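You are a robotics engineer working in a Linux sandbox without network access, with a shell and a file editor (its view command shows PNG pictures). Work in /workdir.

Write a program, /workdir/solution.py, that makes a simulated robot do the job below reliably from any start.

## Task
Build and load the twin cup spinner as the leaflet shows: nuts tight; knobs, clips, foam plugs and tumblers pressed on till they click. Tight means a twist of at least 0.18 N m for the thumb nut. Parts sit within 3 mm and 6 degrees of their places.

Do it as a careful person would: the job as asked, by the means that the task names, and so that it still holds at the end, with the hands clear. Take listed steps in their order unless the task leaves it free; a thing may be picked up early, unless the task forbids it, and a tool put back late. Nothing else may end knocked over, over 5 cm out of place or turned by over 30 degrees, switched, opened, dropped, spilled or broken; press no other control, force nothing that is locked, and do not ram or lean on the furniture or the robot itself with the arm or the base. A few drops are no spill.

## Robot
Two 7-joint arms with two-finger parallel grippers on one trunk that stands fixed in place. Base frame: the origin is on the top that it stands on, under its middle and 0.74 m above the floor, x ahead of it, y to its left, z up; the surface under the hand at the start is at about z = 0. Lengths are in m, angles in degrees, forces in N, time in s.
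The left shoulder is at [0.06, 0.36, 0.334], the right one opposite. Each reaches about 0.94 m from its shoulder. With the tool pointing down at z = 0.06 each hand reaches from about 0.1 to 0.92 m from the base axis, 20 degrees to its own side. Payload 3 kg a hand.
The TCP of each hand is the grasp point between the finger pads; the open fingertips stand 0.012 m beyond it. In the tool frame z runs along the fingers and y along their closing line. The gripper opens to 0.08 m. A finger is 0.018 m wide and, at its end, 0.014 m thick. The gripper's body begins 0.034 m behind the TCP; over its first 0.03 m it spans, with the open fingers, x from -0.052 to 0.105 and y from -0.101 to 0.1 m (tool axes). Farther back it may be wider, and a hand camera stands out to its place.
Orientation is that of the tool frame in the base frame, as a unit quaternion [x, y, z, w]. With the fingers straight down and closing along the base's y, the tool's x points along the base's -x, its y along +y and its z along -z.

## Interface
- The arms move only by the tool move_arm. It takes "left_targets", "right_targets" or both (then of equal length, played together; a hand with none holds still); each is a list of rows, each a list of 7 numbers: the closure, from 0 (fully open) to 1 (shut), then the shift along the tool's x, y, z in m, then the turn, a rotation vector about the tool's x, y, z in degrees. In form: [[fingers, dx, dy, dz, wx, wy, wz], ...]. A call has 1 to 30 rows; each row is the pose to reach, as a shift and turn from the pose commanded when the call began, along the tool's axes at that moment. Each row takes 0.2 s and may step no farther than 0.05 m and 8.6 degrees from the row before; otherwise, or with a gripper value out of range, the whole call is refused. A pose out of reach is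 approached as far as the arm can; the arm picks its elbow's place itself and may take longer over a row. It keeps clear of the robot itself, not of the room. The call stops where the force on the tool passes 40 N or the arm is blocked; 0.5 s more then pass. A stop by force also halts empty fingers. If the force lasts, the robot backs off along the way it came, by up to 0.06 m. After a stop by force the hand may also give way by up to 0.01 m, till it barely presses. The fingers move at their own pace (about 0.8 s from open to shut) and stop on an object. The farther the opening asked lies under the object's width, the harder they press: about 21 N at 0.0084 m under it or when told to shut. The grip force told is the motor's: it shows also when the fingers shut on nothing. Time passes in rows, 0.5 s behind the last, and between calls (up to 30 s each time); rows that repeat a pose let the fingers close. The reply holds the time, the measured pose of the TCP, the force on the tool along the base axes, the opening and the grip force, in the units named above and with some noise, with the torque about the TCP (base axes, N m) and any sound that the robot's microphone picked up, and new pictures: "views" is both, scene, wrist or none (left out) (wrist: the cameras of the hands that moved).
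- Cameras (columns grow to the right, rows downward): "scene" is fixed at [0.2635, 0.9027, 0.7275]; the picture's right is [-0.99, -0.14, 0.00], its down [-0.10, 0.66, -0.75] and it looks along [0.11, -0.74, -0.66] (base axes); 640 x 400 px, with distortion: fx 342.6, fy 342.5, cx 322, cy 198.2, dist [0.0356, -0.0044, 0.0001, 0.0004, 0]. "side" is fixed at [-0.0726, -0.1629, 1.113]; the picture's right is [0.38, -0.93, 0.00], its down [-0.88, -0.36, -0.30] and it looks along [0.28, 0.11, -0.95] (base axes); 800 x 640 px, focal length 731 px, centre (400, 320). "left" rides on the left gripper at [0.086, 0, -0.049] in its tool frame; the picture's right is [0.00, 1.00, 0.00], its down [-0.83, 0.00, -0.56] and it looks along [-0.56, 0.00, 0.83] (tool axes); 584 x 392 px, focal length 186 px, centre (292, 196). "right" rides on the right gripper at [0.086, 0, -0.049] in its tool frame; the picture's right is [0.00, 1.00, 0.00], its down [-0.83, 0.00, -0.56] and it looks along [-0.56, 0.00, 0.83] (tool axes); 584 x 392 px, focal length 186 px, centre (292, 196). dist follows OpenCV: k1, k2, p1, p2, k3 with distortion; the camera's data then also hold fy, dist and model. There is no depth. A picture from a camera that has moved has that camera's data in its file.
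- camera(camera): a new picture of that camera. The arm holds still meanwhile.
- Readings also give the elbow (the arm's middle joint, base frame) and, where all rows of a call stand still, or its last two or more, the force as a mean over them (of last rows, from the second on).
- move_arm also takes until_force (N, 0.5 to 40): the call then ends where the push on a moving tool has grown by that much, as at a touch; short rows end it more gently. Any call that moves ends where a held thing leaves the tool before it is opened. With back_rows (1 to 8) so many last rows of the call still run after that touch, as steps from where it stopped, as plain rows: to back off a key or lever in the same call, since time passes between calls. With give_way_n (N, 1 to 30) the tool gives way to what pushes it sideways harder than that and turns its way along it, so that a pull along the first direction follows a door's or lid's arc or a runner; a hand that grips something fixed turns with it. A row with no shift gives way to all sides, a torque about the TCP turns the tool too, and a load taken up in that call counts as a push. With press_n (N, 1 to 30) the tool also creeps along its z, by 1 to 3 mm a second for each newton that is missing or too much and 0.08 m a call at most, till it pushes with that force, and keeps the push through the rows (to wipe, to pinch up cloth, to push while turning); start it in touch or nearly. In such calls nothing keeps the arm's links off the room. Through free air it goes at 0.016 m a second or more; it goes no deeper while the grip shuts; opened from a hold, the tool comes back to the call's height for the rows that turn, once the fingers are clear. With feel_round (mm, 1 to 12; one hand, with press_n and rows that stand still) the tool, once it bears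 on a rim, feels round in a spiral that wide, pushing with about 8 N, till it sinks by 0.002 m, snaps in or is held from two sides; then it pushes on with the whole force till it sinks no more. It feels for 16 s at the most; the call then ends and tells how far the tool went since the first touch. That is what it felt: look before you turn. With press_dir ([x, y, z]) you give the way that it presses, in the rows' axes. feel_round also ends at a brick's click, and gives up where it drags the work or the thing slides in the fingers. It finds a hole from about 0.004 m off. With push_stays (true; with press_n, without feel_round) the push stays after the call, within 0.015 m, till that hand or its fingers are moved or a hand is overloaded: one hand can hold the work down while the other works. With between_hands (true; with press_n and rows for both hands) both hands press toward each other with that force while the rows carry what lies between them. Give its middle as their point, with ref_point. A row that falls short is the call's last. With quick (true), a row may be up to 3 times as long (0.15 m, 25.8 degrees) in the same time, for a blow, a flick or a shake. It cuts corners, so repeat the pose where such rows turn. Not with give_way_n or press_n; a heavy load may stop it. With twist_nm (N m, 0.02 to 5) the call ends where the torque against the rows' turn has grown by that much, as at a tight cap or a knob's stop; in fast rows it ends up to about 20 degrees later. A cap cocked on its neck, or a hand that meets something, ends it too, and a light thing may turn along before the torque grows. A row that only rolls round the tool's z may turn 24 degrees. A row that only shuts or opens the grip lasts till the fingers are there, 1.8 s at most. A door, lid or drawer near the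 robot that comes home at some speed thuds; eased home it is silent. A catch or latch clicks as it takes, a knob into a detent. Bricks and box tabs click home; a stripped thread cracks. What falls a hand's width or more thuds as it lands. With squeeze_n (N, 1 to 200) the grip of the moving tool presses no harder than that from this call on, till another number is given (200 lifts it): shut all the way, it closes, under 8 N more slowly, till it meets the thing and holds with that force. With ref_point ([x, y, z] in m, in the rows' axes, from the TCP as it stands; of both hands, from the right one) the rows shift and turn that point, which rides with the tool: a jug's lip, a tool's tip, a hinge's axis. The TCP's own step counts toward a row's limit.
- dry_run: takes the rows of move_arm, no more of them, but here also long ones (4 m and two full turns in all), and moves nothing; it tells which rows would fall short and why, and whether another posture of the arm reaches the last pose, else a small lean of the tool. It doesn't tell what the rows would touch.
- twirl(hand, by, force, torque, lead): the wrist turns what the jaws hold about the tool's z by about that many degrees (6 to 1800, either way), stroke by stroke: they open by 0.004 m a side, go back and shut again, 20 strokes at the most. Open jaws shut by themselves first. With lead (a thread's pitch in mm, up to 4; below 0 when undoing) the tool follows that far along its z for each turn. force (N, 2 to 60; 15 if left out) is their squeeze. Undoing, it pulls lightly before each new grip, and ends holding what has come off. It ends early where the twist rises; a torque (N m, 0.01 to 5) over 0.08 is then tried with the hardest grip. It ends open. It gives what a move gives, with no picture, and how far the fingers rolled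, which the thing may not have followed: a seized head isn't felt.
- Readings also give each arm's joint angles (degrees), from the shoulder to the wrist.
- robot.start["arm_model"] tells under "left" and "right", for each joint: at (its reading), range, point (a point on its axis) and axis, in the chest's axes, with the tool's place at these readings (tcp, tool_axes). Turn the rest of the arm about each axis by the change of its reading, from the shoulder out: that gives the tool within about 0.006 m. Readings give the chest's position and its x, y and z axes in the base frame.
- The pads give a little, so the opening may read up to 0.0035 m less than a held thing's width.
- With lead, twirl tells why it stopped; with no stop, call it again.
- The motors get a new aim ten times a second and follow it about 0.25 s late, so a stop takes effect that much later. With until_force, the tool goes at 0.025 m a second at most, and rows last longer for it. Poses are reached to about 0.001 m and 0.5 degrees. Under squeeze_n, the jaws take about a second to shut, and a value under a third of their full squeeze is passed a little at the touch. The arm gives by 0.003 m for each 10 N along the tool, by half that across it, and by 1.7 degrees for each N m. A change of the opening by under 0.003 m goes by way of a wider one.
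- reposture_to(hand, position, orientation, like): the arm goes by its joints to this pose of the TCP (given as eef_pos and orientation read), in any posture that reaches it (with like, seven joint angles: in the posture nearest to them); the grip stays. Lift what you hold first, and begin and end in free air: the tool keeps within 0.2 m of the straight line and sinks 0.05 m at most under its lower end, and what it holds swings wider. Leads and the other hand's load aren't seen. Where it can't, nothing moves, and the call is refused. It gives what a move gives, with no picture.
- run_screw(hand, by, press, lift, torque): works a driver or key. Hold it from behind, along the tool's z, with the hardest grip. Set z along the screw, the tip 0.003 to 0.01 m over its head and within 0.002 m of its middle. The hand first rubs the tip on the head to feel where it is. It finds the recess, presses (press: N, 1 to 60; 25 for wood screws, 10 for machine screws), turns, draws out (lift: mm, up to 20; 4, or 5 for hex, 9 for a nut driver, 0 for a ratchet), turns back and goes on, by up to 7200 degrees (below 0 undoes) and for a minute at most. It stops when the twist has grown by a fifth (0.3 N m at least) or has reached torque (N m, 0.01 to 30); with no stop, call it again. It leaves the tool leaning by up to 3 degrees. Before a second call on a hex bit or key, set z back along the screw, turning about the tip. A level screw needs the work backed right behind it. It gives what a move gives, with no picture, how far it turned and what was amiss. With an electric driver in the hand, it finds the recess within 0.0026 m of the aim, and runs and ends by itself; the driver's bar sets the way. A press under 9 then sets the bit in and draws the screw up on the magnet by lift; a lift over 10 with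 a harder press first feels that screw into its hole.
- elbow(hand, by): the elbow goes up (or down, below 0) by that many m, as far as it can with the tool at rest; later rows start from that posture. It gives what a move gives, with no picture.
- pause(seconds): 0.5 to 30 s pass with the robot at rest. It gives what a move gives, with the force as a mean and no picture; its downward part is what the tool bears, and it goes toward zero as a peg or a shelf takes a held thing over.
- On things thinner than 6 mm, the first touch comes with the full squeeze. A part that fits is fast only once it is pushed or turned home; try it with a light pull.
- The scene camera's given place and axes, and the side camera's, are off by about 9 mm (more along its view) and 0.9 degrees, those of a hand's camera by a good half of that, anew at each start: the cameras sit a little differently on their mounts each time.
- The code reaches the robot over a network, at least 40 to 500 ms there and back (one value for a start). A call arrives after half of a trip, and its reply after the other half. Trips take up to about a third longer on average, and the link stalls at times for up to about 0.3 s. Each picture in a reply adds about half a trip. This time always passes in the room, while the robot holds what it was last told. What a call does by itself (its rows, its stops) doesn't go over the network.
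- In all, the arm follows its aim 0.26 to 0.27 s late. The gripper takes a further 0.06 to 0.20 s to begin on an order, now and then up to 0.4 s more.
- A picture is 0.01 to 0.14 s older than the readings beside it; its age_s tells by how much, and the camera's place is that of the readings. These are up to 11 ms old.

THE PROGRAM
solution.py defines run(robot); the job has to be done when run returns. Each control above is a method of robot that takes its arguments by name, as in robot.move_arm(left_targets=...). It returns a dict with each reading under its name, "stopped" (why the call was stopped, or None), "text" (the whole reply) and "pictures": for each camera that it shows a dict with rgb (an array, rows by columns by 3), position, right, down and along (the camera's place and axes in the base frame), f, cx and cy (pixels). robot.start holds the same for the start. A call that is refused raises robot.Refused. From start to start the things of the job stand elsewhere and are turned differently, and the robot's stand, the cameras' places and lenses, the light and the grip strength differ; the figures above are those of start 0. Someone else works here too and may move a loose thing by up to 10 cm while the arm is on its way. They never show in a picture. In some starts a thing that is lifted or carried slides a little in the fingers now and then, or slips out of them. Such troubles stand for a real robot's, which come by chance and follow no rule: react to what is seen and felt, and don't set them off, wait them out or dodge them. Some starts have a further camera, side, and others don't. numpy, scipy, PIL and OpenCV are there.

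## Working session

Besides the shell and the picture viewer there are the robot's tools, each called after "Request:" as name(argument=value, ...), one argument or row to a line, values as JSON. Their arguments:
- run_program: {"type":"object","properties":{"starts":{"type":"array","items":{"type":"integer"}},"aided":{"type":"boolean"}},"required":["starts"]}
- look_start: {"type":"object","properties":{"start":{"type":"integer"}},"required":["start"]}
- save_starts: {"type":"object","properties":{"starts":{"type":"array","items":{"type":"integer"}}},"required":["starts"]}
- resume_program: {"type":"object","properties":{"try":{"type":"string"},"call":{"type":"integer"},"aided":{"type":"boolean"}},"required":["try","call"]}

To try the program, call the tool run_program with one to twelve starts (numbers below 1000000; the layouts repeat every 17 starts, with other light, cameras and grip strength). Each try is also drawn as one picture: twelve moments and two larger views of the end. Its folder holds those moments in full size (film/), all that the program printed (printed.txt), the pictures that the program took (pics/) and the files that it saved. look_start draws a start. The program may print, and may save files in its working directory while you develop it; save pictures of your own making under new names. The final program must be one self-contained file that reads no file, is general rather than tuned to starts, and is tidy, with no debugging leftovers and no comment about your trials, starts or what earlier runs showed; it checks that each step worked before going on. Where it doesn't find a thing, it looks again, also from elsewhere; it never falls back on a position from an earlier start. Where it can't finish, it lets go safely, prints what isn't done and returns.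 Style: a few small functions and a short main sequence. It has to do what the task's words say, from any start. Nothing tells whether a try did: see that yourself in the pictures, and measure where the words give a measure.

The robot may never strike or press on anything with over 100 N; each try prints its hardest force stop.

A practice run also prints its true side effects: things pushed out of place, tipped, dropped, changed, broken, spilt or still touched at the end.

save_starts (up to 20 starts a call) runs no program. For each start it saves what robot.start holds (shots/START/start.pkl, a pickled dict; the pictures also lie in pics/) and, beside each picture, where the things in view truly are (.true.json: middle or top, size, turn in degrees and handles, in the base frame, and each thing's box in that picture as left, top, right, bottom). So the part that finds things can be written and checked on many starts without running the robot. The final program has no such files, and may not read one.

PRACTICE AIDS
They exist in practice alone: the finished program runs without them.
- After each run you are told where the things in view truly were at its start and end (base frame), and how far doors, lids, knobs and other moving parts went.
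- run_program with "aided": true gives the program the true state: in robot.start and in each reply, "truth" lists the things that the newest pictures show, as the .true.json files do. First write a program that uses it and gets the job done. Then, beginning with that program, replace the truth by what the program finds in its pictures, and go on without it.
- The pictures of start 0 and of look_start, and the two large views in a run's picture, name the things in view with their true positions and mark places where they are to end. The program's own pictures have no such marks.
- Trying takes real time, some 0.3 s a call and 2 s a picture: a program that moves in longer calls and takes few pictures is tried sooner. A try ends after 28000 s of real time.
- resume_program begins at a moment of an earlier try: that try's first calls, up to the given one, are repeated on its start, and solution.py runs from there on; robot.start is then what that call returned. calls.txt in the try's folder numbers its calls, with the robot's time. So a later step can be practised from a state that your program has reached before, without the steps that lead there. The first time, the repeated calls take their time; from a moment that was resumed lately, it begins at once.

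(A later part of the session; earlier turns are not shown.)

```bash
cd /workdir; cat src/30_kin.py src/40_arm.py
```

```text
# ---------------------------------------------------------------- the arms' geometry

CAMERA = pose((86, 0, -49), (-26.76, -26.76, 87.09))  # a hand camera's nominal mount
PALM = Shape(Solid(23, 102, (-62, -34), 8), Solid(32, 104, (-132, -62), 20),
             Solid((76, 106), 16, (-72, -34)), Solid((25, 85), 10, (-100, -60)),
             Solid((-53, -25), 15, (-95, -46)), step=14.0)
FINGER = np.array([(x, y, z) for z, half, thick in ((12, 9, 14), (4, 9, 14), (-4, 9, 14), (-10, 9.5, 18), (-16, 10, 22),
                                                    (-22, 10.5, 26.5), (-30, 10.5, 26.5))
                   for x in (-half, 0, half) for y in (0, thick / 2, thick)])
HAND_BALLS = np.array([(0, -70, -80), (0, 0, -80), (0, 70, -80), (70, 0, -65), (0, 0, -20)], float)
HAND = -len(HAND_BALLS)  # where they begin among an arm's balls


def hand_points(gap):
    finger = FINGER + gap / 2 * Y
    return np.vstack([PALM.skin, finger, finger * (1, -1, 1)])


def spin(axis, angles):
    """Rotation matrices about one axis."""
    cross, angles = np.cross(np.eye(3), axis), np.radians(angles)[..., None, None]
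    return np.eye(3) + np.sin(angles) * cross + (1 - np.cos(angles)) * (cross @ cross)


def rotate(matrices, vectors):
    return (matrices @ vectors[..., None])[..., 0]


def angle_about(axis, first, second):
    along = (first @ axis) * (second @ axis)
    return np.degrees(np.arctan2(np.cross(first, second) @ axis, (first * second).sum(-1) - along))


def two_turns(outer, inner, first, second, sign):
    """The angles about two square axes that carry one vector to another; NaN where there are none."""
    a, b = second @ outer, first @ inner
    with np.errstate(invalid='ignore'):
        c = sign * np.sqrt((first * first).sum(-1) - a * a - b * b)
    middle = a[..., None] * outer + b[..., None] * inner + c[..., None] * np.cross(outer, inner)
    return angle_about(outer, middle, second), angle_about(inner, first, middle)


class Linkage:
    """The kinematics of one arm."""

    def __init__(self, start, name):
        model = start['arm_model'][name]
        chest = axes_pose(1000 * np.array(start['chest position']), *np.array(start['chest axes'])[[0, 2]])
        self.zero, (self.low, self.high) = np.array(model['at']), np.array(model['range']).T
        self.high[5] = min(self.high[5], 149)  # beyond this the hand folds against the forearm
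        self.points = apply(chest, 1000 * np.array(model['point']))
        self.axes = unit(np.array(model['axis']) @ chest[:3, :3].T)
        self.tool = chest @ axes_pose(1000 * np.array(model['tcp']), *np.array(model['tool_axes'])[[0, 2]])

    def forward(self, postures):
        """The tool's poses and the joints' points and axes."""
        frames, step = np.tile(np.eye(4), (2, len(postures), 1, 1))
        points, axes = np.zeros((2, len(postures), 7, 3))
        for j, (point, axis) in enumerate(zip(self.points, self.axes)):
            points[:, j], axes[:, j] = apply(frames, point[None])[:, 0], frames[:, :3, :3] @ axis
            step[:, :3, :3] = spin(axis, postures[:, j] - self.zero[j])
            step[:, :3, 3] = point - step[:, :3, :3] @ point
            frames = frames @ step
        return frames @ self.tool, points, axes

    def balls(self, postures):
        """The centres and radii of balls that cover the arm from the shoulder to the fingers."""
        tools, points, axes = self.forward(postures)
        shoulder, upper, elbow, wrist = (points[:, j] for j in (1, 2, 3, 5))
        forearm = axes[:, 4] * ((elbow - wrist) * axes[:, 4]).sum(1, keepdims=True)
        balls = [(shoulder + side * 65 * axes[:, 1], 66) for side in (-1, 1)]
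        balls += [(shoulder + t * (upper - shoulder), 65) for t in (0.3, 0.55, 0.8)]
        balls += [(wrist + t * forearm, 62) for t in (0.85, 0.65)]
        for side in (-1, 1):
            balls += [(elbow + side * 58 * axes[:, 3], 62), (wrist + side * 55 * axes[:, 5], 62)]
            balls += [(wrist + t * forearm + side * 60 * axes[:, 5], 48) for t in (0.45, 0.22)]
        balls += [(tools[:, :3, 3] - back * tools[:, :3, 2], 52) for back in (245, 200, 155)]
        balls += [(centres, 42) for centres in apply(tools, HAND_BALLS).swapaxes(0, 1)]
        return np.stack([b[0] for b in balls], 1), np.array([b[1] for b in balls], float)

    def slack(self, postures):
        return np.minimum(postures - self.low, self.high - postures).min(-1)

    def postures(self, tools, step=12.0):
        """Postures that reach these poses, on every branch and for many angles of the last joint, and whose they are."""
        a, (shoulder, elbow, wrist, last) = self.axes, self.points[[1, 3, 5, 6]]
        which, q7, side = (v.ravel() for v in np.meshgrid(
            np.arange(len(tools)), np.arange(self.low[6] + 5, self.high[6], step) - self.zero[6], (-1, 1)))
        motion, undo = (np.asarray(tools) @ inv(self.tool))[which], spin(a[6], -q7)
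        turned = motion[:, :3, :3] @ undo
        back = shoulder - motion[:, :3, 3] - rotate(motion[:, :3, :3], last + undo @ (wrist - last))
        lower, upper = wrist - elbow, shoulder - elbow
        with np.errstate(invalid='ignore'):
            bend = np.degrees(np.arccos((lower @ lower + upper @ upper - (back * back).sum(1))
                                        / (2 * norm(lower) * norm(upper))))
        now = angle_about(a[3], upper, lower)
        q4 = np.sign(now) * bend - now
        q5, q6 = two_turns(a[4], a[5], rotate(turned.swapaxes(1, 2), back), spin(a[3], -q4) @ upper - lower, side)
        rest, found = turned @ (spin(a[3], q4) @ spin(a[4], q5) @ spin(a[5], q6)).swapaxes(1, 2), []
        for flip in (-1, 1):
            q1, q2 = two_turns(a[0], a[1], np.tile(a[2], (len(q7), 1)), rest @ a[2], flip)
            q3 = angle_about(a[2], a[1], rotate((spin(a[0], q1) @ spin(a[1], q2)).swapaxes(1, 2), rest @ a[1]))
            found.append((np.column_stack([q1, q2, q3, q4, q5, q6, q7]) + self.zero - self.low) % 360 + self.low)
        found = np.vstack(found)
        within = self.slack(found) > 4
        return found[within], np.tile(which, 2)[within]

    def jacobians(self, postures):
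        """The tool's poses, and how it shifts and turns with each joint; a degree counts as 5 mm."""
        tools, points, axes = self.forward(postures)
        return tools, np.dstack([np.cross(axes, tools[:, None, :3, 3] - points) * np.pi / 180, 5 * axes])

    def agility(self, postures):
        """How readily the tool moves in its worst direction: zero in a singular posture, about two in a good one."""
        return np.linalg.svd(self.jacobians(postures)[1], compute_uv=False)[:, -1]

    def track(self, postures, paths):
        """How each posture changes, by the least joint motion, along its path of tool poses; NaN where it can't."""
        trail = [postures]
        for tools in np.swapaxes(paths, 0, 1):
            for _ in range(3):
                now, jacobian = self.jacobians(postures)
                error = np.c_[(tools - now)[:, :3, 3], 5 * turn_of(tools[:, :3, :3] @ now[:, :3, :3].swapaxes(1, 2))]
                weights = np.linalg.solve(jacobian.swapaxes(1, 2) @ jacobian + 0.02 * np.eye(6), error[..., None])
                postures = postures + np.clip(jacobian @ weights, -25, 25)[..., 0]
            trail.append(np.where(norm(error, axis=1, keepdims=True) < 3, postures, np.nan))
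        return np.stack(trail, 1)

    def strain(self, postures):
        """A cost for cramped, stretched or twisted postures."""
        elbow = np.interp(postures[..., 3], (0, 55, 152, 172), (80, 0, 0, 70))
        return 0.35 * np.maximum(19 - self.slack(postures), 0) ** 2 + elbow + abs(postures) @ (0.05, 0, 0.15, 0, 0.15, 0, 0)


def distance_in_joints(first, second):
    return 0.2 * abs(first - second).max(-1) + 0.05 * abs(first - second).sum(-1)


# ---------------------------------------------------------------- moving the arms

OPEN = 80.0
BASE = Shape(Solid((-150, 76), 92, (0, 25), 70), Solid((-130, 70), 70, (0, 140), 68), cylinder(60, (0, 334)))
MARGIN = 30  # that the robot keeps from itself
KEEP_OFF = Shape(Solid((-180, 106), 122, (0, 55), 100), Solid((-160, 100), 100, (0, 165), 98), cylinder(90, (0, 334)))
MAST = Shape(cylinder(24, (0, 830)), Solid((-40, 120), 70, (740, 950)))
MAST_FOOT = Shape(Solid((-95, 85), 34, (60, 105), 10), cylinder(50, (0, 60), at=(10, 0)))


class Cell:
    """The robot, its last readings and all that is known to stand round it."""

    def __init__(self, robot):
        self.robot, self.reading = robot, robot.start
        self.arms = [Arm(self, name) for name in ('left', 'right')]
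        self.fixtures = [Thing('bench', Shape(Solid(3000, 3000, (-500, 0))), pose()),
                         Thing('mast', MAST, pose((10, 0, 90), -13 * Y)), Thing('mast', MAST_FOOT, pose())]
        self.fixtures += [Thing(name, shape, pose(arm.points[1] * (1, 1, 0)))
                          for arm in self.arms for name, shape in (('base', BASE), ('keep off', KEEP_OFF))]
        self.room, self.parts, self.plate = {}, [], Thing('plate', PLATE)
        self.plate.kind, self.plate.astray = Kind(PLATE, 0.65, 1, [], 0 * Z, 0), False

    def obstacles(self, *but):
        held = [arm.load for arm in self.arms] + [part for part in self.parts if part.astray]
        return [thing for thing in (*self.fixtures, *self.room.values(), self.plate, *self.parts)
                if thing.pose is not None and thing not in but and thing not in held]

    def standing(self, *but):
        """The obstacles that stand on the bench and are as large as their shapes."""
        return [thing for thing in self.obstacles(*but) if thing.name not in ('bench', 'wall', 'unseen', 'keep off')]

    def loose(self):
        """The parts that are known to lie about."""
        return [thing for thing in self.obstacles() if thing in self.parts and thing.place is None]

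    def choose_homes(self):
        """Picks for each arm a high posture to wait in, turned outward as far as the walls allow."""
        homes = np.array([(-turn, -25, 0, 115, 0, 85, 0) for turn in (75, 50, 25, 0)], float)
        for arm in self.arms:
            arm.home = homes[np.argmax(np.r_[arm.body_room(homes[:-1]) > 30, True])]

    def call(self, control, **arguments):
        try:
            self.reading = getattr(self.robot, control)(**arguments)
        except self.robot.Refused as refusal:
            raise Trouble(f'{control} was refused: {refusal}') from None
        return self.reading


class Arm(Linkage):
    def __init__(self, cell, name):
        super().__init__(cell.reading, name)
        self.cell, self.name, self.mount, self.closure = cell, name, CAMERA, 0.0
        self.load, self.hold, self.held_gap = None, None, 0  # what the hand holds, its pose in the tool frame, its width
        self.imprint, self.misses = None, 0  # how the load looked at first; how often it has missed its place
        self.home, self.trail = None, []  # the posture to wait in; the poses that lead back to free air
        self.attempts, self.failures = [], []  # the tool's poses in the present piece of work, and where work failed

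    def read(self, key):
        return np.array(self.cell.reading[f'{self.name}_{key}'])

    @property
    def other(self):
        return next(arm for arm in self.cell.arms if arm is not self)

    @property
    def posture(self):
        return self.read('joint angles')

    @property
    def gap(self):
        return 1000 * self.read('finger_gap')

    @property
    def pose(self):
        return pose(1000 * self.read('eef_pos'), Rotation.from_quat(self.read('orientation')).as_rotvec(degrees=True))

    def body_room(self, postures, other=None, things=None):
        """How far the arm, its hand aside, stays from the things, itself and the other arm in the given posture."""
        balls, radii = self.balls(postures)
        rooms = [clearance(balls[:, 4:HAND], things or self.cell.obstacles(), radii[4:HAND])]
        for near, far, margin in ((slice(2), slice(8, HAND), MARGIN - 4), (slice(7), slice(HAND, None), 0)):
            apart = norm(balls[:, far, None] - balls[:, None, near], axis=-1) - radii[far, None] - radii[near]
            rooms.append(apart.min((1, 2)) - margin)
        if other is not None:
            apart = (cdist(balls.reshape(-1, 3), self.other.balls(other[None])[0][0]) - radii).min(1)
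            rooms.append((apart.reshape(len(balls), -1) - radii).min(1) - MARGIN)
        return np.min(rooms, 0)

    def room(self, postures, other, things=None):
        """The same for the arm with its hand and its load."""
        points = hand_points(self.gap)[::3]
        if self.load:
            points = np.vstack([points, apply(self.hold, self.load.shape.skin[::2])])
        hand = clearance(apply(self.forward(postures)[0], points), things or self.cell.obstacles())
        return np.minimum(hand, self.body_room(postures, other, things))

    def rooms(self, postures):
        """In columns, the room from the known things and from each space that has not been seen."""
        things = self.cell.obstacles()
        unseen = [thing for thing in things if thing.name == 'unseen']
        groups = [[thing for thing in things if thing not in unseen]] + [[thing] for thing in unseen]
        return np.column_stack([self.room(postures, self.other.posture, group) for group in groups])

    def route(self, goal, margin=22.0):
        """Postures that lead clear of everything from the present one to the goal."""
        ends = np.array([self.posture, goal])
        slack = np.minimum(self.rooms(ends) - 2, margin)

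        def free(first, last):
            steps = np.linspace(first, last, int(abs(last - first).max() / 2.5) + 3)
            needed = np.min(slack + 0.6 * abs(steps[:, None] - ends).max(-1, keepdims=True), 1).clip(max=margin)
            return all((self.rooms(steps[k::n]) >= needed[k::n]).all() for k, n in ((2, 6), (0, 1)))

        if free(*ends):
            return [goal]
        trees = [[[end]] for end in ends]
        for spread in (10, 25, 45, 70):
            shares = RANDOM.uniform(0, 1, (150, 1))
            vias = ends[0] + shares * (goal - ends[0]) + RANDOM.normal(0, spread, (150, 7))
            vias = vias.clip(self.low + 12, self.high - 12)
            vias = vias[self.rooms(vias).min(1) > margin + 5]
            for via in vias[np.argsort(norm(vias[:, None] - ends, axis=-1).sum(1))][:20]:
                nearest = [sorted(tree, key=lambda way: len(way) * 60 + norm(way[-1] - via))[:2] for tree in trees]
                ways = [next((way + [via] for way in near if free(way[-1], via)), None) for near in nearest]
                if all(ways):
                    return ways[0][1:] + ways[1][-2::-1]
                for tree, way in zip(trees, ways):
                    tree += [way] if way else []
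        raise Trouble(f'no free way for the {self.name} arm')

    def travel(self, goal, tool=None):
        """Goes by the joints to a posture, ending on the tool's pose if one is given; off its route, it plans anew."""
        for _ in range(4):
            vias = [self.posture] + self.route(goal)
            stops = [stop for first, last in zip(vias, vias[1:]) for stop in self.legs(first, last)]
            for stop in stops:
                self.swing(stop, tool if stop is stops[-1] else None)
                if abs(self.posture - stop).max() > 20:
                    break
            if stop is stops[-1] and self.is_in(goal):
                return
        raise Trouble(f'the {self.name} arm took another posture')

    def is_in(self, posture):
        here, there = self.balls(np.array([self.posture, posture]))[0]
        return norm(here - there, axis=1)[2:].max() < 60

    def swing(self, goal, tool=None):
        """One leg by the joints; the stretches where that is refused, as near the other arm, go by rows."""
        vias = np.linspace(self.posture, goal, int(abs(goal - self.posture).max() / 15) + 2)[1:]
        stops = list(zip(vias, self.forward(vias)[0]))
        stops[-1] = stops[-1] if tool is None else (goal, tool)
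        while stops:
            reached = next((k for k in reversed(range(len(stops))) if self.reposture(*stops[k])), None)
            if reached is None:
                self.slide(stops[0][1], 15)
            del stops[:(reached or 0) + 1]

    def reposture(self, posture, tool):
        try:
            reply = self.cell.call('reposture_to', hand=self.name, position=(tool[:3, 3] / 1000).tolist(),
                                   orientation=Rotation.from_matrix(tool[:3, :3]).as_quat().tolist(), like=posture.tolist())
        except Trouble:
            return None
        return self.checked(reply)

    def legs(self, first, last):
        """Splits a move by the joints until the tool keeps near a straight line in each leg."""
        path = self.forward(np.linspace(first, last, 7))[0][:, :3, 3]
        bulge, sag = norm(path - np.linspace(*path[[0, -1]], 7), axis=1).max(), path[[0, -1], 2].min() - path[:, 2].min()
        if bulge < 120 and sag < 25 and abs(last - first).max() < 130:
            return [last]
        return self.legs(first, (first + last) / 2) + self.legs((first + last) / 2, last)

    def checked(self, reply):
        """Passes a reply on unless the call was stopped; word that a load has left counts only while one is held."""
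        if reply['stopped'] and (self.load or 'left the tool' not in reply['stopped']):
            raise Trouble(f"the {self.name} arm stopped: {reply['stopped']}")
        return reply

    def play(self, tools, closures=None, start=None, **options):
        """Runs the tool through poses in one call; start is the commanded pose, if that isn't the measured one."""
        steps = inv(self.pose if start is None else start) @ np.array(tools)
        closures = closures or [self.closure] * len(tools)
        rows, self.closure = np.c_[closures, steps[:, :3, 3] / 1000, turn_of(steps)], closures[-1]
        return self.cell.call('move_arm', **{f'{self.name}_targets': rows.tolist()}, **options)

    def slide(self, tool, step=25.0, **options):
        """Moves the tool along a straight line; tells whether it got there without a touch."""
        for _ in range(3):
            reply = self.play(between(self.pose, tool, step, 7.0)[:28], **options)
            if 'as was asked' in (reply['stopped'] or ''):
                return False
            self.checked(reply)
            if norm((tool - self.pose)[:3, 3]) < 3.5 and norm(turn_of(inv(self.pose) @ tool)) < 2.5:
                return True
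        raise Trouble(f'the {self.name} arm fell short')

    def still(self, rows=1, **options):
        """Rows without any shift, for the fingers or for pressing."""
        targets = [[self.closure] + [0.0] * 6] * rows
        return self.cell.call('move_arm', **{f'{self.name}_targets': targets}, **options)

    def jaws(self, gap, **options):
        self.closure = float(np.clip(1 - gap / OPEN, 0, 1))
        return self.still(**options)

    def best_posture(self, tools, margin=25.0):
        """Of all ways to reach one of these poses, the roomy one that is nearest: its cost, the posture, the pose."""
        postures, which = self.postures(tools)
        cost = self.strain(postures) + distance_in_joints(postures, self.posture)
        order = np.argsort(cost)[:300]
        for chunk in np.array_split(order, len(order) // 30 + 1) if len(order) else ():
            for k in chunk[self.room(postures[chunk], self.other.home) > margin]:
                return cost[k], postures[k], tools[which[k]]
        return np.inf, None, None

    def ways(self, paths, costs, groups):
        """The best ways to run through paths of tool poses: their costs, first postures and paths' numbers."""
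        postures, which = self.postures(paths[:, 0])
        rank = costs[which] + self.strain(postures)
        for key, most in ((which, 6), (groups[which], 40)):
            rank[rank_within(key, rank) >= most] = np.inf
        best = np.argsort(rank)[:min(np.isfinite(rank).sum(), 500)]
        trails, which = self.track(postures[best], paths[which[best], 1:]), which[best]
        good = self.slack(trails).min(1) > 3
        if not good.any():
            return [], [], which[good]
        trails, which = trails[good], which[good]
        room = self.body_room(trails[:, 1::2].reshape(-1, 7), self.other.home).reshape(len(which), -1).min(1)
        cost = costs[which] + self.strain(trails).max(1) + 2 * np.maximum(25 - room, 0)
        cost += 0.2 * abs(np.diff(trails, axis=1)).max((1, 2))
        cost += 70 * np.maximum(1.3 - self.agility(trails[:, 3:].reshape(-1, 7)).reshape(len(which), -1).min(1), 0)
        return cost[room > 4], trails[room > 4, 0], which[room > 4]

    def go(self, posture, tool):
        self.other.park()
        self.travel(posture, tool)

    def park(self):
        if not self.is_in(self.home):
            self.travel(self.home)


def rank_within(groups, costs):
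    """For each entry, how many of its group cost less."""
    order, ranks = np.lexsort((costs, groups)), np.zeros(len(costs), int)
    ranks[order] = np.arange(len(costs)) - np.searchsorted(groups[order], groups[order])
    return ranks
```

```bash
cd /workdir; cat src/50_vision.py src/60_plan.py
```

```text
# ---------------------------------------------------------------- seeing

ON_BENCH = (8, 8, 0, 0, 0, 8)  # how far a fit may shift and turn a thing


COLOURS = {  # tests on the tints of red and blue and on the lightness
    'gold': lambda r, b, light: (r > 0.02) & (b < -0.09) & (r < 0.03 - b),
    'red': lambda r, b, light: (r > 0.4) & (b < 0.22 * r) & (b > -0.5 * r),
    'pink': lambda r, b, light: (r > 0.25) & (b > 0.22 * r),
    'green': lambda r, b, light: (r < -0.15) & (b < -0.1),
    'blue': lambda r, b, light: (b - r > 0.09) & (r < 0) & (b > 0),
    'black': lambda r, b, light: (light < -0.5) & (np.hypot(r, b) < 0.16),
    'white': lambda r, b, light: (light > -0.9) & (np.hypot(r, b) < 0.08),
}


def grain(tones):
    """Per pixel, how plainly an edge passes, with twice its normal's angle as the phase."""
    smooth = cv2.GaussianBlur(tones, (0, 0), 0.7)
    dx, dy = (cv2.Sobel(smooth, -1, k, 1 - k, scale=1 / 8) for k in (1, 0))
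    xx, xy, yy = (cv2.GaussianBlur(a @ np.ones(3, np.float32), (0, 0), 0.8) for a in (dx * dx, dx * dy, dy * dy))
    return (xx - yy + 2j * xy) / (xx + yy + 0.05)


def facing(normals):
    """What to multiply the grain by, so that edges with these normals count as one."""
    return (normals[..., 0] - 1j * normals[..., 1]) ** 2


class Picture:
    """A hand camera's picture and where the hand was."""

    def __init__(self, arm, shot):
        self.arm, self.gap, self.rgb, self.focal = arm, arm.gap, shot['rgb'], shot['f']
        self.middle = np.array([shot['cx'], shot['cy']]) - 0.5
        self.tool = axes_pose(np.zeros(3), unit(np.array(shot['right'])), unit(np.array(shot['along']))) @ inv(CAMERA)
        self.tool[:3, 3] = arm.pose[:3, 3]
        half = arm.gap / 2
        fingers = [Solid(12, y, z) for thick, z in ((18, (-12, 14)), (33, (-36, -8)))
                   for y in mirrored((half - 1.5, half + thick))]
        self.hand = Thing('hand', Shape(Solid(25, 105, (-100, -32)), *fingers), self.tool)

    @property
    def camera(self):
        return self.tool @ self.arm.mount

    @cached_property
    def tones(self):
        return np.sqrt(self.rgb.astype(np.float32) + 4)

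    @cached_property
    def grain(self):
        return grain(self.tones)

    def clear(self, hiders):
        """Per pixel, whether the view goes past the hand and these things."""
        rows, columns = np.mgrid[1:self.rgb.shape[0]:2, 1:self.rgb.shape[1]:2]
        rays = np.c_[(np.c_[columns.ravel(), rows.ravel()] - self.middle) / self.focal, np.ones(rows.size)]
        seen = self.shows(apply(self.camera, 1500 * rays), hiders).reshape(rows.shape).astype(np.float32)
        return cv2.resize(cv2.erode(seen, None), self.rgb.shape[1::-1])

    @cached_property
    def tints(self):
        """Per pixel, the logarithms of red and of blue against green, and of the lightness, all against the bench."""
        red, green, blue = np.log(cv2.GaussianBlur(self.rgb.astype(np.float32), (0, 0), 0.8) + 8).transpose(2, 0, 1)
        tints = np.dstack([red - green, blue - green, (red + green + blue) / 3])
        upper = tints[:300:4, ::4].reshape(-1, 3)
        return tints - np.median(upper[norm(upper[:, :2], axis=1) < 0.25], 0)

    def project(self, points):
        local = apply(inv(self.camera), points)
        return self.focal * local[..., :2] / np.maximum(local[..., 2:], 1) + self.middle

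    def sample(self, field, pixels):
        columns, rows = np.moveaxis(np.rint(pixels).astype(int), -1, 0)
        return field[rows.clip(0, field.shape[0] - 1), columns.clip(0, field.shape[1] - 1)]

    def shows(self, points, hiders=()):
        """Which points lie in the picture, with neither the hand nor these things in front."""
        pixels, eye = self.project(points), self.camera[:3, 3]
        seen = ((pixels > 4) & (pixels < np.array(self.rgb.shape[1::-1]) - 5)).all(1)
        rays = unit(points - eye)
        for thing in (self.hand, *hiders):
            to_local, offset = inv(thing.pose), thing.centre - eye
            near = seen & (offset @ offset - (rays @ offset) ** 2 < norm(thing.shape.size / 2) ** 2)
            if near.any():
                seen[near] = ~thing.shape.hides(apply(to_local, points[near]), apply(to_local, eye)[0])
        return seen

    def outline(self, shape, place, hiders=()):
        """The visible edge points of a shape at a place, with their pixels and normals in the picture."""
        points, tangents = shape.edges(apply(inv(place), self.camera[:3, 3])[0])
        points, tangents = apply(place, points), tangents @ place[:3, :3].T
        seen = self.shows(points, hiders)
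        return self.trace(points[seen], tangents[seen])

    def pads(self):
        """The same for the sharp edges of the dark pads on the hand's own fingers."""
        points = np.array([(9, y, 8.95) for y in np.arange(1.5, 8, 0.5)] + [(9, 9.35, z) for z in np.arange(-4.5, 8)])
        points, tangents = points + self.gap / 2 * Y, np.where(points[:, 2:] > 8, Y, Z)
        return self.trace(apply(self.tool, np.vstack([points, points * (1, -1, 1)])),
                          np.vstack([tangents, tangents]) @ self.tool[:3, :3].T)

    def trace(self, points, tangents):
        pixels = self.project(points)
        return points, pixels, unit(self.project(points + tangents) - pixels)[:, ::-1] * (1, -1)

    def edge_offsets(self, pixels, normals, reach):
        """How far along each normal the likeliest edge lies, and how plain it is (0 to 1)."""
        steps = np.arange(-reach - 2, reach + 2.1, 0.5)
        line = pixels[:, None] + steps[:, None] * normals[:, None]
        beside = (normals[:, ::-1] * (1, -1))[:, None]
        profile = sum(cv2.remap(self.tones, (line + k * beside).astype(np.float32), None, cv2.INTER_CUBIC,
                                borderMode=cv2.BORDER_REPLICATE) for k in (-1, 0, 1)) / 3
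        slope = norm(cv2.filter2D(profile, -1, np.array([[-0.1, -0.3, -0.35, 0, 0.35, 0.3, 0.1]])), axis=2)
        before, here, after = slope[:, 3:-5], slope[:, 4:-4], slope[:, 5:-3]
        merit = np.where((here >= before) & (here > after), np.minimum(here, 2), 0)
        best = np.arange(len(merit)), (merit * np.exp(-1.4 * (steps[4:-4] / reach) ** 2)).argmax(1)
        fine = (before - after)[best] / 4 / np.minimum((before - 2 * here + after)[best], -1e-6)
        return steps[4:-4][best[1]] + fine.clip(-0.5, 0.5), ((merit[best] - 0.1) / 0.5).clip(0, 1)


def fit(thing, pictures, play=ON_BENCH, hiders=(), reaches=(5, 3, 2, 1.5), axes=np.eye(3), calibrate=()):
    """Moves a thing with its riders, and the mounts of the listed arms' cameras, till its edges match the pictures.

    Returns the share of its edges that is found there."""
    play = np.r_[play, [5, 5, 5, 0.6, 0.6, 0.6] * len(calibrate)]
    total, found = np.zeros(len(play)), 0.0
    for reach in reaches:
        rows, offsets, weights, centre = [], [], [], thing.centre
        for picture, piece in itertools.product(pictures, [thing] + thing.riders + [None] * bool(calibrate and reach < 6)):
            points, pixels, normals = picture.pads() if piece is None else picture.outline(
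                piece.shape, piece.pose, [hider for hider in hiders if hider is not piece])
            if len(points) < 8:
                continue
            camera = picture.camera
            local = apply(inv(camera), points)
            pull = np.c_[normals, -(normals * local[:, :2]).sum(1) / local[:, 2]] * picture.focal / local[:, 2:]
            world = pull @ camera[:3, :3].T * (piece is not None)
            mount = -np.c_[pull, np.radians(np.cross(local, pull))]
            rows.append(np.hstack([world @ axes, np.radians(np.cross(points - centre, world)) @ axes]
                                  + [mount * (arm is picture.arm) for arm in calibrate]) * play)
            offset, weight = picture.edge_offsets(pixels, normals, reach)
            offsets.append(offset), weights.append(weight)
        if not rows:
            return 0.0
        rows, offsets, weights = map(np.concatenate, (rows, offsets, weights))
        step = np.zeros(len(play))
        for _ in range(8):
            trust = weights / (1 + ((offsets - rows @ step) * 4 / reach) ** 2)
            step = np.linalg.solve(rows.T * trust @ rows + np.eye(len(play)), rows.T @ (trust * offsets) - total)
        total += step
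        found = np.mean(weights * np.exp(-(offsets - rows @ step) ** 2))
        shift, turn, *mounts = (step * play).reshape(-1, 3)
        thing.pose = pose(axes @ shift) @ turn_about(centre, axes @ turn) @ thing.pose
        for k, arm in enumerate(calibrate):
            arm.mount = arm.mount @ pose(*mounts[2 * k:2 * k + 2])
    return found


def likeness(thing, pictures, hiders=()):
    """How well a thing's edges and colours match the pictures (0 to 1); None if they show too little of it."""
    edges, colours = [], []
    for picture in pictures:
        points, pixels, normals = picture.outline(thing.shape, thing.pose, hiders)
        edges.append((picture.sample(picture.grain, pixels) * facing(normals)).real)
        for colour, points in thing.shape.patches:
            points = points[~thing.shape.hides(points, apply(inv(thing.pose), picture.camera[:3, 3])[0])]
            points = apply(thing.pose, points)
            tints = picture.sample(picture.tints, picture.project(points[picture.shows(points, hiders)]))
            colours.append((colour, COLOURS[colour](*tints.T)))
    shares = [np.concatenate([hits for c, hits in colours if c == colour]) for colour in {c for c, _ in colours}]
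    edges = np.concatenate(edges)
    if len(edges) < 25 or not any(map(len, shares)):
        return None
    return edges.mean() * min(1.0, *(hits.mean() / 0.55 for hits in shares if len(hits)))


class Overhead:
    """Pictures of a patch of the bench, less some known things, merged into views from above for any height."""

    def __init__(self, pictures, low, high, step=3.0, less=()):
        self.pictures, self.step, self.layers = pictures, step, {}
        self.masks = [picture.clear(less) for picture in pictures]
        self.grid = np.stack(np.meshgrid(*(np.arange(a, b, step) for a, b in zip(low, high)), 0), -1)[:, :, 0]

    def layer(self, height, colour=None):
        """The share of the pictures that show this colour at this height, or else the grain there."""
        if (height, colour) not in self.layers:
            points, total, weights = self.grid + height * Z, 0, 1e-3
            for picture, mask in zip(self.pictures, self.masks):
                pixels = picture.project(points).astype(np.float32)
                weight = cv2.remap(mask, pixels, None, cv2.INTER_LINEAR)
                weight *= (300 / norm(points - picture.camera[:3, 3], axis=-1)) ** 2
                view = cv2.remap(picture.tints if colour else picture.tones, pixels, None, cv2.INTER_LINEAR)
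                total = total + weight * (COLOURS[colour](*view.transpose(2, 0, 1)) if colour else grain(view))
                weights = weights + weight
            self.layers[height, colour] = (total / (weights + 0.15)).astype(np.float32 if colour else np.complex64)
        return self.layers[height, colour]

    def gather(self, points, cells, colour=None):
        """The layers' values at these points (rows) round each cell (columns)."""
        offsets = np.rint(points[:, :2] / self.step).astype(int) @ (1, self.grid.shape[1])
        return np.array([self.layer(height, colour).take(cells + offset, mode='clip')
                         for height, offset in zip(np.rint(points[:, 2] / 5) * 5, offsets)])

    def places(self, shape, rest, span, count):
        """The poses in which a shape, resting so and turned by up to the span, best matches from above."""
        points, tangents = shape.edges(apply(inv(rest), 3000 * Z)[0])
        up, tangents = rest[2, :3], tangents @ rest[:3, :3].T
        top = np.flatnonzero((abs(tangents[:, 2]) < 0.5) & (shape.distance(points + 2.5 * up) > 0.05))
        if not len(top):
            return []
        top = top[::len(top) // 90 + 1]
        points, normals = apply(rest, points[top]), np.cross(tangents[top], Z)
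        colour, patch = min(shape.patches, key=lambda entry: entry[0] in ('white', 'black'))
        patch = apply(rest, patch[:14])
        reach = int(norm(points[:, :2], axis=1).max() / self.step) + 1
        busy = cv2.blur(abs(self.layer(np.rint(points[:, 2].max() / 5) * 5)), (2 * reach, 2 * reach))
        cells, found = np.flatnonzero(busy > 0.04), []
        for yaw in np.arange(0, span + 0.1, np.degrees(3 * self.step / norm(shape.size[:2]))):
            turn = pose(turn=yaw * Z)
            score = self.gather(apply(turn, patch), cells, colour).mean(0)
            near, score = cells[score > 0.3], score[score > 0.3].clip(max=0.6)
            score *= (facing(apply(turn, normals)) @ self.gather(apply(turn, points), near)).real / len(points)
            found += [(score[k], near[k], turn) for k in np.argsort(-score)[:60] if score[k] > 0.04]
        places = []
        for score, cell, turn in sorted(found, key=lambda entry: -entry[0])[:600]:
            place = turn @ rest
            place[:3, 3] += self.grid.reshape(-1, 3)[cell]
            if len(places) < count and not any(shape.coincides(place, other) for other in places):
                places.append(place)
        return places


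def overlap(thing, others):
    points = np.vstack([thing.shape.skin[::3], [solid.centre for solid in thing.shape.solids]])
    return clearance(apply(thing.pose, points)[None], others)[0] < -3 or any(
        norm(thing.centre - other.centre) < 15 for other in others)


def search(shape, view, known, count=1, rests=(np.eye(4),), span=360, least=0.25):
    """The best matches of a shape that stand clear of the known things and of each other."""
    matches = []
    for rest in rests:
        for place in view.places(shape, rest, span, 2 * count + 4):
            thing = Thing('match', shape, place)
            if not overlap(thing, known):
                fit(thing, view.pictures, hiders=known, reaches=(1.3 * view.step, 3, 2))
                matches.append((likeness(thing, view.pictures, known) or 0, thing))
    found = []
    for score, thing in sorted(matches, key=lambda match: -match[0]):
        thing.score = score
        if score > least and len(found) < count and not overlap(thing, known + found):
            found.append(thing)
    return found


# ---------------------------------------------------------------- planning a move

SET_DOWN = 8 * Z


class Way:
    """Tool poses from free air down to a part or its place, the posture to start in, and the fingers' opening."""

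    def __init__(self, site, k, arm, cost, posture):
        self.part, self.grasp, self.path, self.gap = site.part, site.holds[site.groups[k]], site.paths[k], site.gaps[k]
        self.arm, self.cost, self.posture, self.entry = arm, cost, posture, site.entry
        self.place = site.seats[k] @ inv(self.grasp.tool)


def lifts(cell, tools, part, lowest):
    """How far to rise from these poses so that hand and load pass over whatever stands near."""
    near = [thing for thing in cell.parts if thing.pose is not None and thing is not part
            and norm((thing.centre - tools[:, :3, 3].mean(0))[:2]) < 260]
    ceiling = max([apply(thing.pose, thing.shape.corners)[:, 2].max() for thing in near] + [20]) + 25
    return np.maximum(ceiling - np.minimum(apply(tools, hand_points(40)[::12])[..., 2].min(1), lowest), 55)


def hand_costs(cell, paths, gaps, part):
    """What it costs to bring the hand along each path, for want of room; infinite if there is too little."""
    flat = [thing for thing in cell.obstacles(part) if thing.name in ('bench', 'plate')]
    others = [thing for thing in cell.obstacles(part) if thing not in flat]
    costs = np.full(len(paths), np.inf)
    for gap in set(gaps):
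        live = np.flatnonzero((gaps == gap) & (paths[:, -1, 2, 2] < 0.05) & (abs(paths[:, -1, 2, 1]) < 0.5))
        for stride, steps in ((9, [-1]), (1, [-1]), (2, range(1, paths.shape[1] - 1))):
            for chunk in np.array_split(live, len(live) * len(steps) // (60 * stride) + 1) if len(live) else ():
                points = apply(paths[chunk][:, steps], hand_points(gap)[::stride]).reshape(len(chunk), -1, 3)
                room = clearance(points, others)
                cost = np.where((room > 1.5) & (clearance(points, flat) > 1.5), 4 * np.maximum(10 - room, 0), np.inf)
                costs[chunk] = cost if stride == 9 else np.maximum(costs[chunk], cost)
            live = live[np.isfinite(costs[live])]
    return costs


def usable_grasps(part, holds=None):
    """Of these grasps, or of those that suit how the part lies, the ones that touch it with the pads alone."""
    return [grasp for grasp in holds or (part.toppled and part.kind.spares) or part.kind.grasps
            if part.shape.distance(apply(grasp.tool, hand_points(grasp.width + 5))).min() > 1.8]


def rocked(seat, grasp, part):
    """The tool's pose for letting go of a part; if it is low and the hand would lie too flat, it is left to rock down."""
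    lean = np.degrees(np.arctan2(-seat[2, 0], -seat[2, 2]))
    if -48 < lean < 21 or apply(seat @ inv(grasp.tool), part.shape.corners)[:, 2].max() > 45:
        return seat
    tipped = turn_about(seat[:3, 3] * (1, 1, 0), np.clip(lean - np.clip(lean, -48, 21), -19, 19) * seat[:3, 1]) @ seat
    heights = apply(np.array([seat, tipped]) @ inv(grasp.tool), part.shape.skin)[..., 2].min(1)
    return raised(tipped, heights[0] - heights[1])


class Site:
    """The paths by which a hand gets at a part in some pose: down, then against the entry, then round by a sweep."""

    def __init__(self, cell, part, holds, place, entry=0 * Z, sweep=0):
        seats = (place @ part.kind.turns @ np.array([grasp.tool for grasp in holds])[:, None]).reshape(-1, 4, 4)
        self.part, self.holds, self.seats, self.entry, self.known = part, holds, seats, entry, {}
        self.groups = np.repeat(np.arange(len(holds)), len(part.kind.turns))
        if entry is SET_DOWN:
            seats = np.array([rocked(seat, holds[k], part) for seat, k in zip(seats, self.groups)])
        entries = pose(entry) @ seats
        heights = lifts(cell, entries, part, apply(pose(entry) @ place, part.shape.skin)[:, 2].min())
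        stops = [raised(entries, height) for height in (heights, (heights + 22) / 2, 22, 0)]
        stops += [pose(entry / 2) @ seats, seats] if entry.any() else []
        stops += [turn_about(place[:3, 3], -turn * Z) @ seats for turn in np.linspace(0, sweep, 5)[1:] if sweep]
        self.paths, self.gaps = np.stack(stops, 1), np.array([grasp.width + 7.0 for grasp in holds])[self.groups]
        self.costs = hand_costs(cell, self.paths, self.gaps, part)
        if not entry.any():
            roomy = np.flatnonzero(np.isfinite(self.costs))
            roomy = roomy[hand_costs(cell, self.paths[roomy], self.gaps[roomy] + 9, part) < self.costs[roomy] + 12]
            self.gaps[roomy] += 9
            self.costs[roomy] -= 12
        self.costs += np.array([grasp.cost / 2 for grasp in holds])[self.groups]
        self.open = set(self.groups[np.isfinite(self.costs)])

    def ways(self, arm, wanted=None):
        """An arm's ways along the open paths, with any grasp or with the wanted ones."""
        key = (arm, *sorted(wanted or self.open))
            live = np.flatnonzero(np.isfinite(self.costs) & np.isin(self.groups, key[1:]))
            paths, costs = self.paths[live], self.costs[live]
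            for tool in arm.failures:
                apart = (inv(tool) @ paths[:, 3] - np.eye(4))[:, :3] / (0.6, 0.6, 0.6, 30)
                costs += 70 * np.exp(-(apart ** 2).sum((1, 2)))
            costs, postures, which = arm.ways(paths, costs, self.groups[live])
            self.known[key] = [Way(self, k, arm, cost, posture) for k, cost, posture in zip(live[which], costs, postures)]

    def best_way(self, arms):
        ways = [way for arm in arms for way in self.ways(arm)]
        return min(ways, key=lambda way: way.cost + distance_in_joints(way.posture, way.arm.posture), default=None)


def plan_move(cell, source, target):
    """The cheapest move from one site to another by either arm: its cost and its two ways, which may be None."""
    best, shared = (np.inf, None, None), source.open & target.open
    for arm in sorted(cell.arms, key=lambda arm: abs(norm((target.paths[0, -1, :3, 3] - arm.points[1])[:2]) - 480)):
        takes = source.ways(arm, shared) if shared and best[0] > 80 else []
        puts = target.ways(arm, {source.holds.index(way.grasp) for way in takes}) if takes else []
        if puts:
            first, last = (np.array([way.posture for way in ways]) for ways in (takes, puts))
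            costs = np.array([[a.cost + b.cost if a.grasp is b.grasp else np.inf for b in puts] for a in takes])
            costs += distance_in_joints(first[:, None], last) + 0.3 * distance_in_joints(first, arm.posture)[:, None]
            i, j = np.unravel_index(costs.argmin(), costs.shape)
            best = min(best, (costs[i, j], takes[i], puts[j]), key=lambda move: move[0])
    return best


def bench_places(cell, part, near, rest):
    """Poses in which a part could rest so on a free spot of the bench, first those near a point."""
    spots = np.array(list(itertools.product(range(180, 620, 30), range(-900, 700, 30), [0.0])))
    others, outline = [thing for thing in cell.obstacles(part) if thing.name != 'bench'], apply(rest, part.shape.corners)
    room = clearance(spots[:, None] + 3 * Z, others, norm(np.ptp(outline, axis=0)[:2]) / 2)
    cramped = np.maximum(330 - cdist(spots, [arm.points[1] * (1, 1, 0) for arm in cell.arms]).min(1), 0)
    taken = []
    for spot in spots[room > 12][np.argsort((norm(spots - near, axis=1) - 8 * room + 3 * cramped)[room > 12])]:
        if len(taken) < 8 and all(norm(spot - other) > 110 for other in taken):
            taken.append(spot)
    return [pose(spot, yaw * Z) @ pose(-outline.mean(0) * (1, 1, 0)) @ rest for spot in taken
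            for yaw in range(0, 360 // (part.kind.folds if abs(rest[2, 2]) > 0.9 else 1), 45)]


def rim_places(cell, part, near):
    """Poses in which a collar arm lies on the bench with its shank on the plate's rim, where it rolls onto a flat."""
    places = [cell.plate.pose @ axes_pose(point * (1, 1, 0), np.cross(tangent, Z), Z) @ pose(turn=yaw * Z)
              @ pose((74, 0, 14.75), -1.4 * Y) for point, tangent in zip(RIM, RIM_TANGENTS)
              for yaw in (0, -30, 30)]
    points, taken = apply(np.array(places), part.shape.skin), []
    room = clearance(points, [thing for thing in cell.standing(part) if thing is not cell.plate])
    room[clearance(points + 3 * Z, [cell.plate]) < 2.5] = 0
    for k in np.argsort(norm(points.mean(1) - near, axis=1) - 8 * room):
        if room[k] > 6 and all(abs(points[k] - points[other]).max() > 50 for other in taken):
            taken.append(k)
    return [places[k] for k in taken]


def free_places(cell, part, near):
    """For each way of putting a part aside, the best first, its poses at the free places."""
    if isinstance(part.kind, ArmKind):
        return [rim_places(cell, part, near), bench_places(cell, part, near, part.kind.rests[1])]
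    return [bench_places(cell, part, near, rest) for rest in part.kind.rests]


def awry(cell, part, place):
    """By how many quarter turns a part must be righted; one for a collar arm that may have rolled."""
    if not isinstance(part.kind, ArmKind):
        return int(place[2, 2] < 0.85) + int(place[2, 2] < -0.4)
    shank, collar = apply(inv(cell.plate.pose) @ place, np.array([(-81, 0, 0), (14.5, 0, 0)]))
    on_rack = abs(shank[2] - RACK_HEIGHT) < 4 and abs(collar[2] - RACK_HEIGHT) < 4
    return int(not on_rack and not (abs(PLATE.distance(shank) - 6) < 0.7 and abs(collar[2] - 15) < 1))


def holds_for(part, holds, place):
    """Those grasps in which the hand stays above the bench when it puts the part down so."""
    return [grasp for grasp in holds if any(
        apply(rocked(place @ turn @ grasp.tool, grasp, part), hand_points(grasp.width + 7))[:, 2].min() > 1.5
        for turn in part.kind.turns[::(part.kind.folds + 1) // 2])]


def set_asides(cell, part, holds, lie, accept):
    """Moves that take a part from where it lies to such free places as are acceptable."""
    source = Site(cell, part, holds, lie)
    holds = [holds[k] for k in source.open] if source.best_way(cell.arms) else []
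    for places in free_places(cell, part, lie[:3, 3]) if holds else ():
        places = [place for place in places if accept(place)]
        fitting = places and holds_for(part, holds, places[0])
        source = fitting and Site(cell, part, fitting, lie)
        for place in places if source and source.best_way(cell.arms) else ():
            yield plan_move(cell, source, Site(cell, part, fitting, place, SET_DOWN))


def cheapest(moves, enough):
    """The cheapest of some moves; the search ends early, and the longer it lasts the less it asks."""
    best = (np.inf, None, None)
    for count, move in enumerate(moves):
        best = min(best, move, key=lambda move: move[0])
        if best[0] < enough + 15 * count:
            break
    return best


def rightings(cell, part, holds, lie):
    """Moves that put a part that lies awry down in a better way."""
    return set_asides(cell, part, holds, lie, lambda place: awry(cell, part, place) < awry(cell, part, lie))


def shiftings(cell, part, holds):
    """Moves that take a part that lies awry to a free place where it can be righted."""
    for move in set_asides(cell, part, holds, part.pose, lambda place: awry(cell, part, place)):
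        if move[1] and cheapest(itertools.islice(rightings(cell, part, holds, move[2].place), 20), 500)[1]:
            yield move


def relays(cell, source, target, direct):
    """First moves to free places from where a part gets to its place, if that may beat the direct move."""
    part, ideal = source.part, target.best_way(cell.arms)
    worthwhile = ideal and (not direct[1] or direct[2].cost > ideal.cost + 50) and source.best_way(cell.arms)
    for place in free_places(cell, part, (part.centre + target.seats[0, :3, 3]) / 2)[0] if worthwhile else ():
        relay = Site(cell, part, source.holds, place)
        later = plan_move(cell, relay, target)[0] if source.open & relay.open else np.inf
        if later < direct[0]:
            cost, first, second = plan_move(cell, source, Site(cell, part, source.holds, place, SET_DOWN))
            yield later + 0.3 * cost, first, second


def removals(cell, part, point):
    """Moves that take a loose part away from a point."""
    return set_asides(cell, part, usable_grasps(part), part.pose, lambda place: norm(place[:3, 3] - point) > 200
                      and awry(cell, part, place) <= awry(cell, part, part.pose))


def clearings(cell, point, *but):
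    """Moves that take a loose part away from near a point."""
    loose = [part for part in cell.parts if part.place is None and part not in but]
    for part in sorted(loose, key=lambda part: norm(part.centre - point) - part.shape.size[2]):
        if norm(part.centre - point) < 170:
            yield from removals(cell, part, point)


def plan_strokes(cell, nut, seat):
    """The way to a nut that best combines room for the arm with a wide sweep for the hand, and that sweep; or None."""
    holds = [Grasp(pose(turn=turn * Z) @ grasp.tool, grasp.width, grasp.cost)
             for grasp in usable_grasps(nut) for turn in (0, 7.5)]
    best = (np.inf, None, None)
    for sweep, handicap in ((75, 0), (60, 25), (45, 55), (30, 100), (22, 135), (15, 180)):
        if handicap < best[0]:
            way = Site(cell, nut, holds, seat, NUT_TRAVEL * Z, sweep).best_way(cell.arms)
            best = min(best, (way.cost + handicap, way, sweep), key=lambda entry: entry[0]) if way else best
    return best[1:]
```

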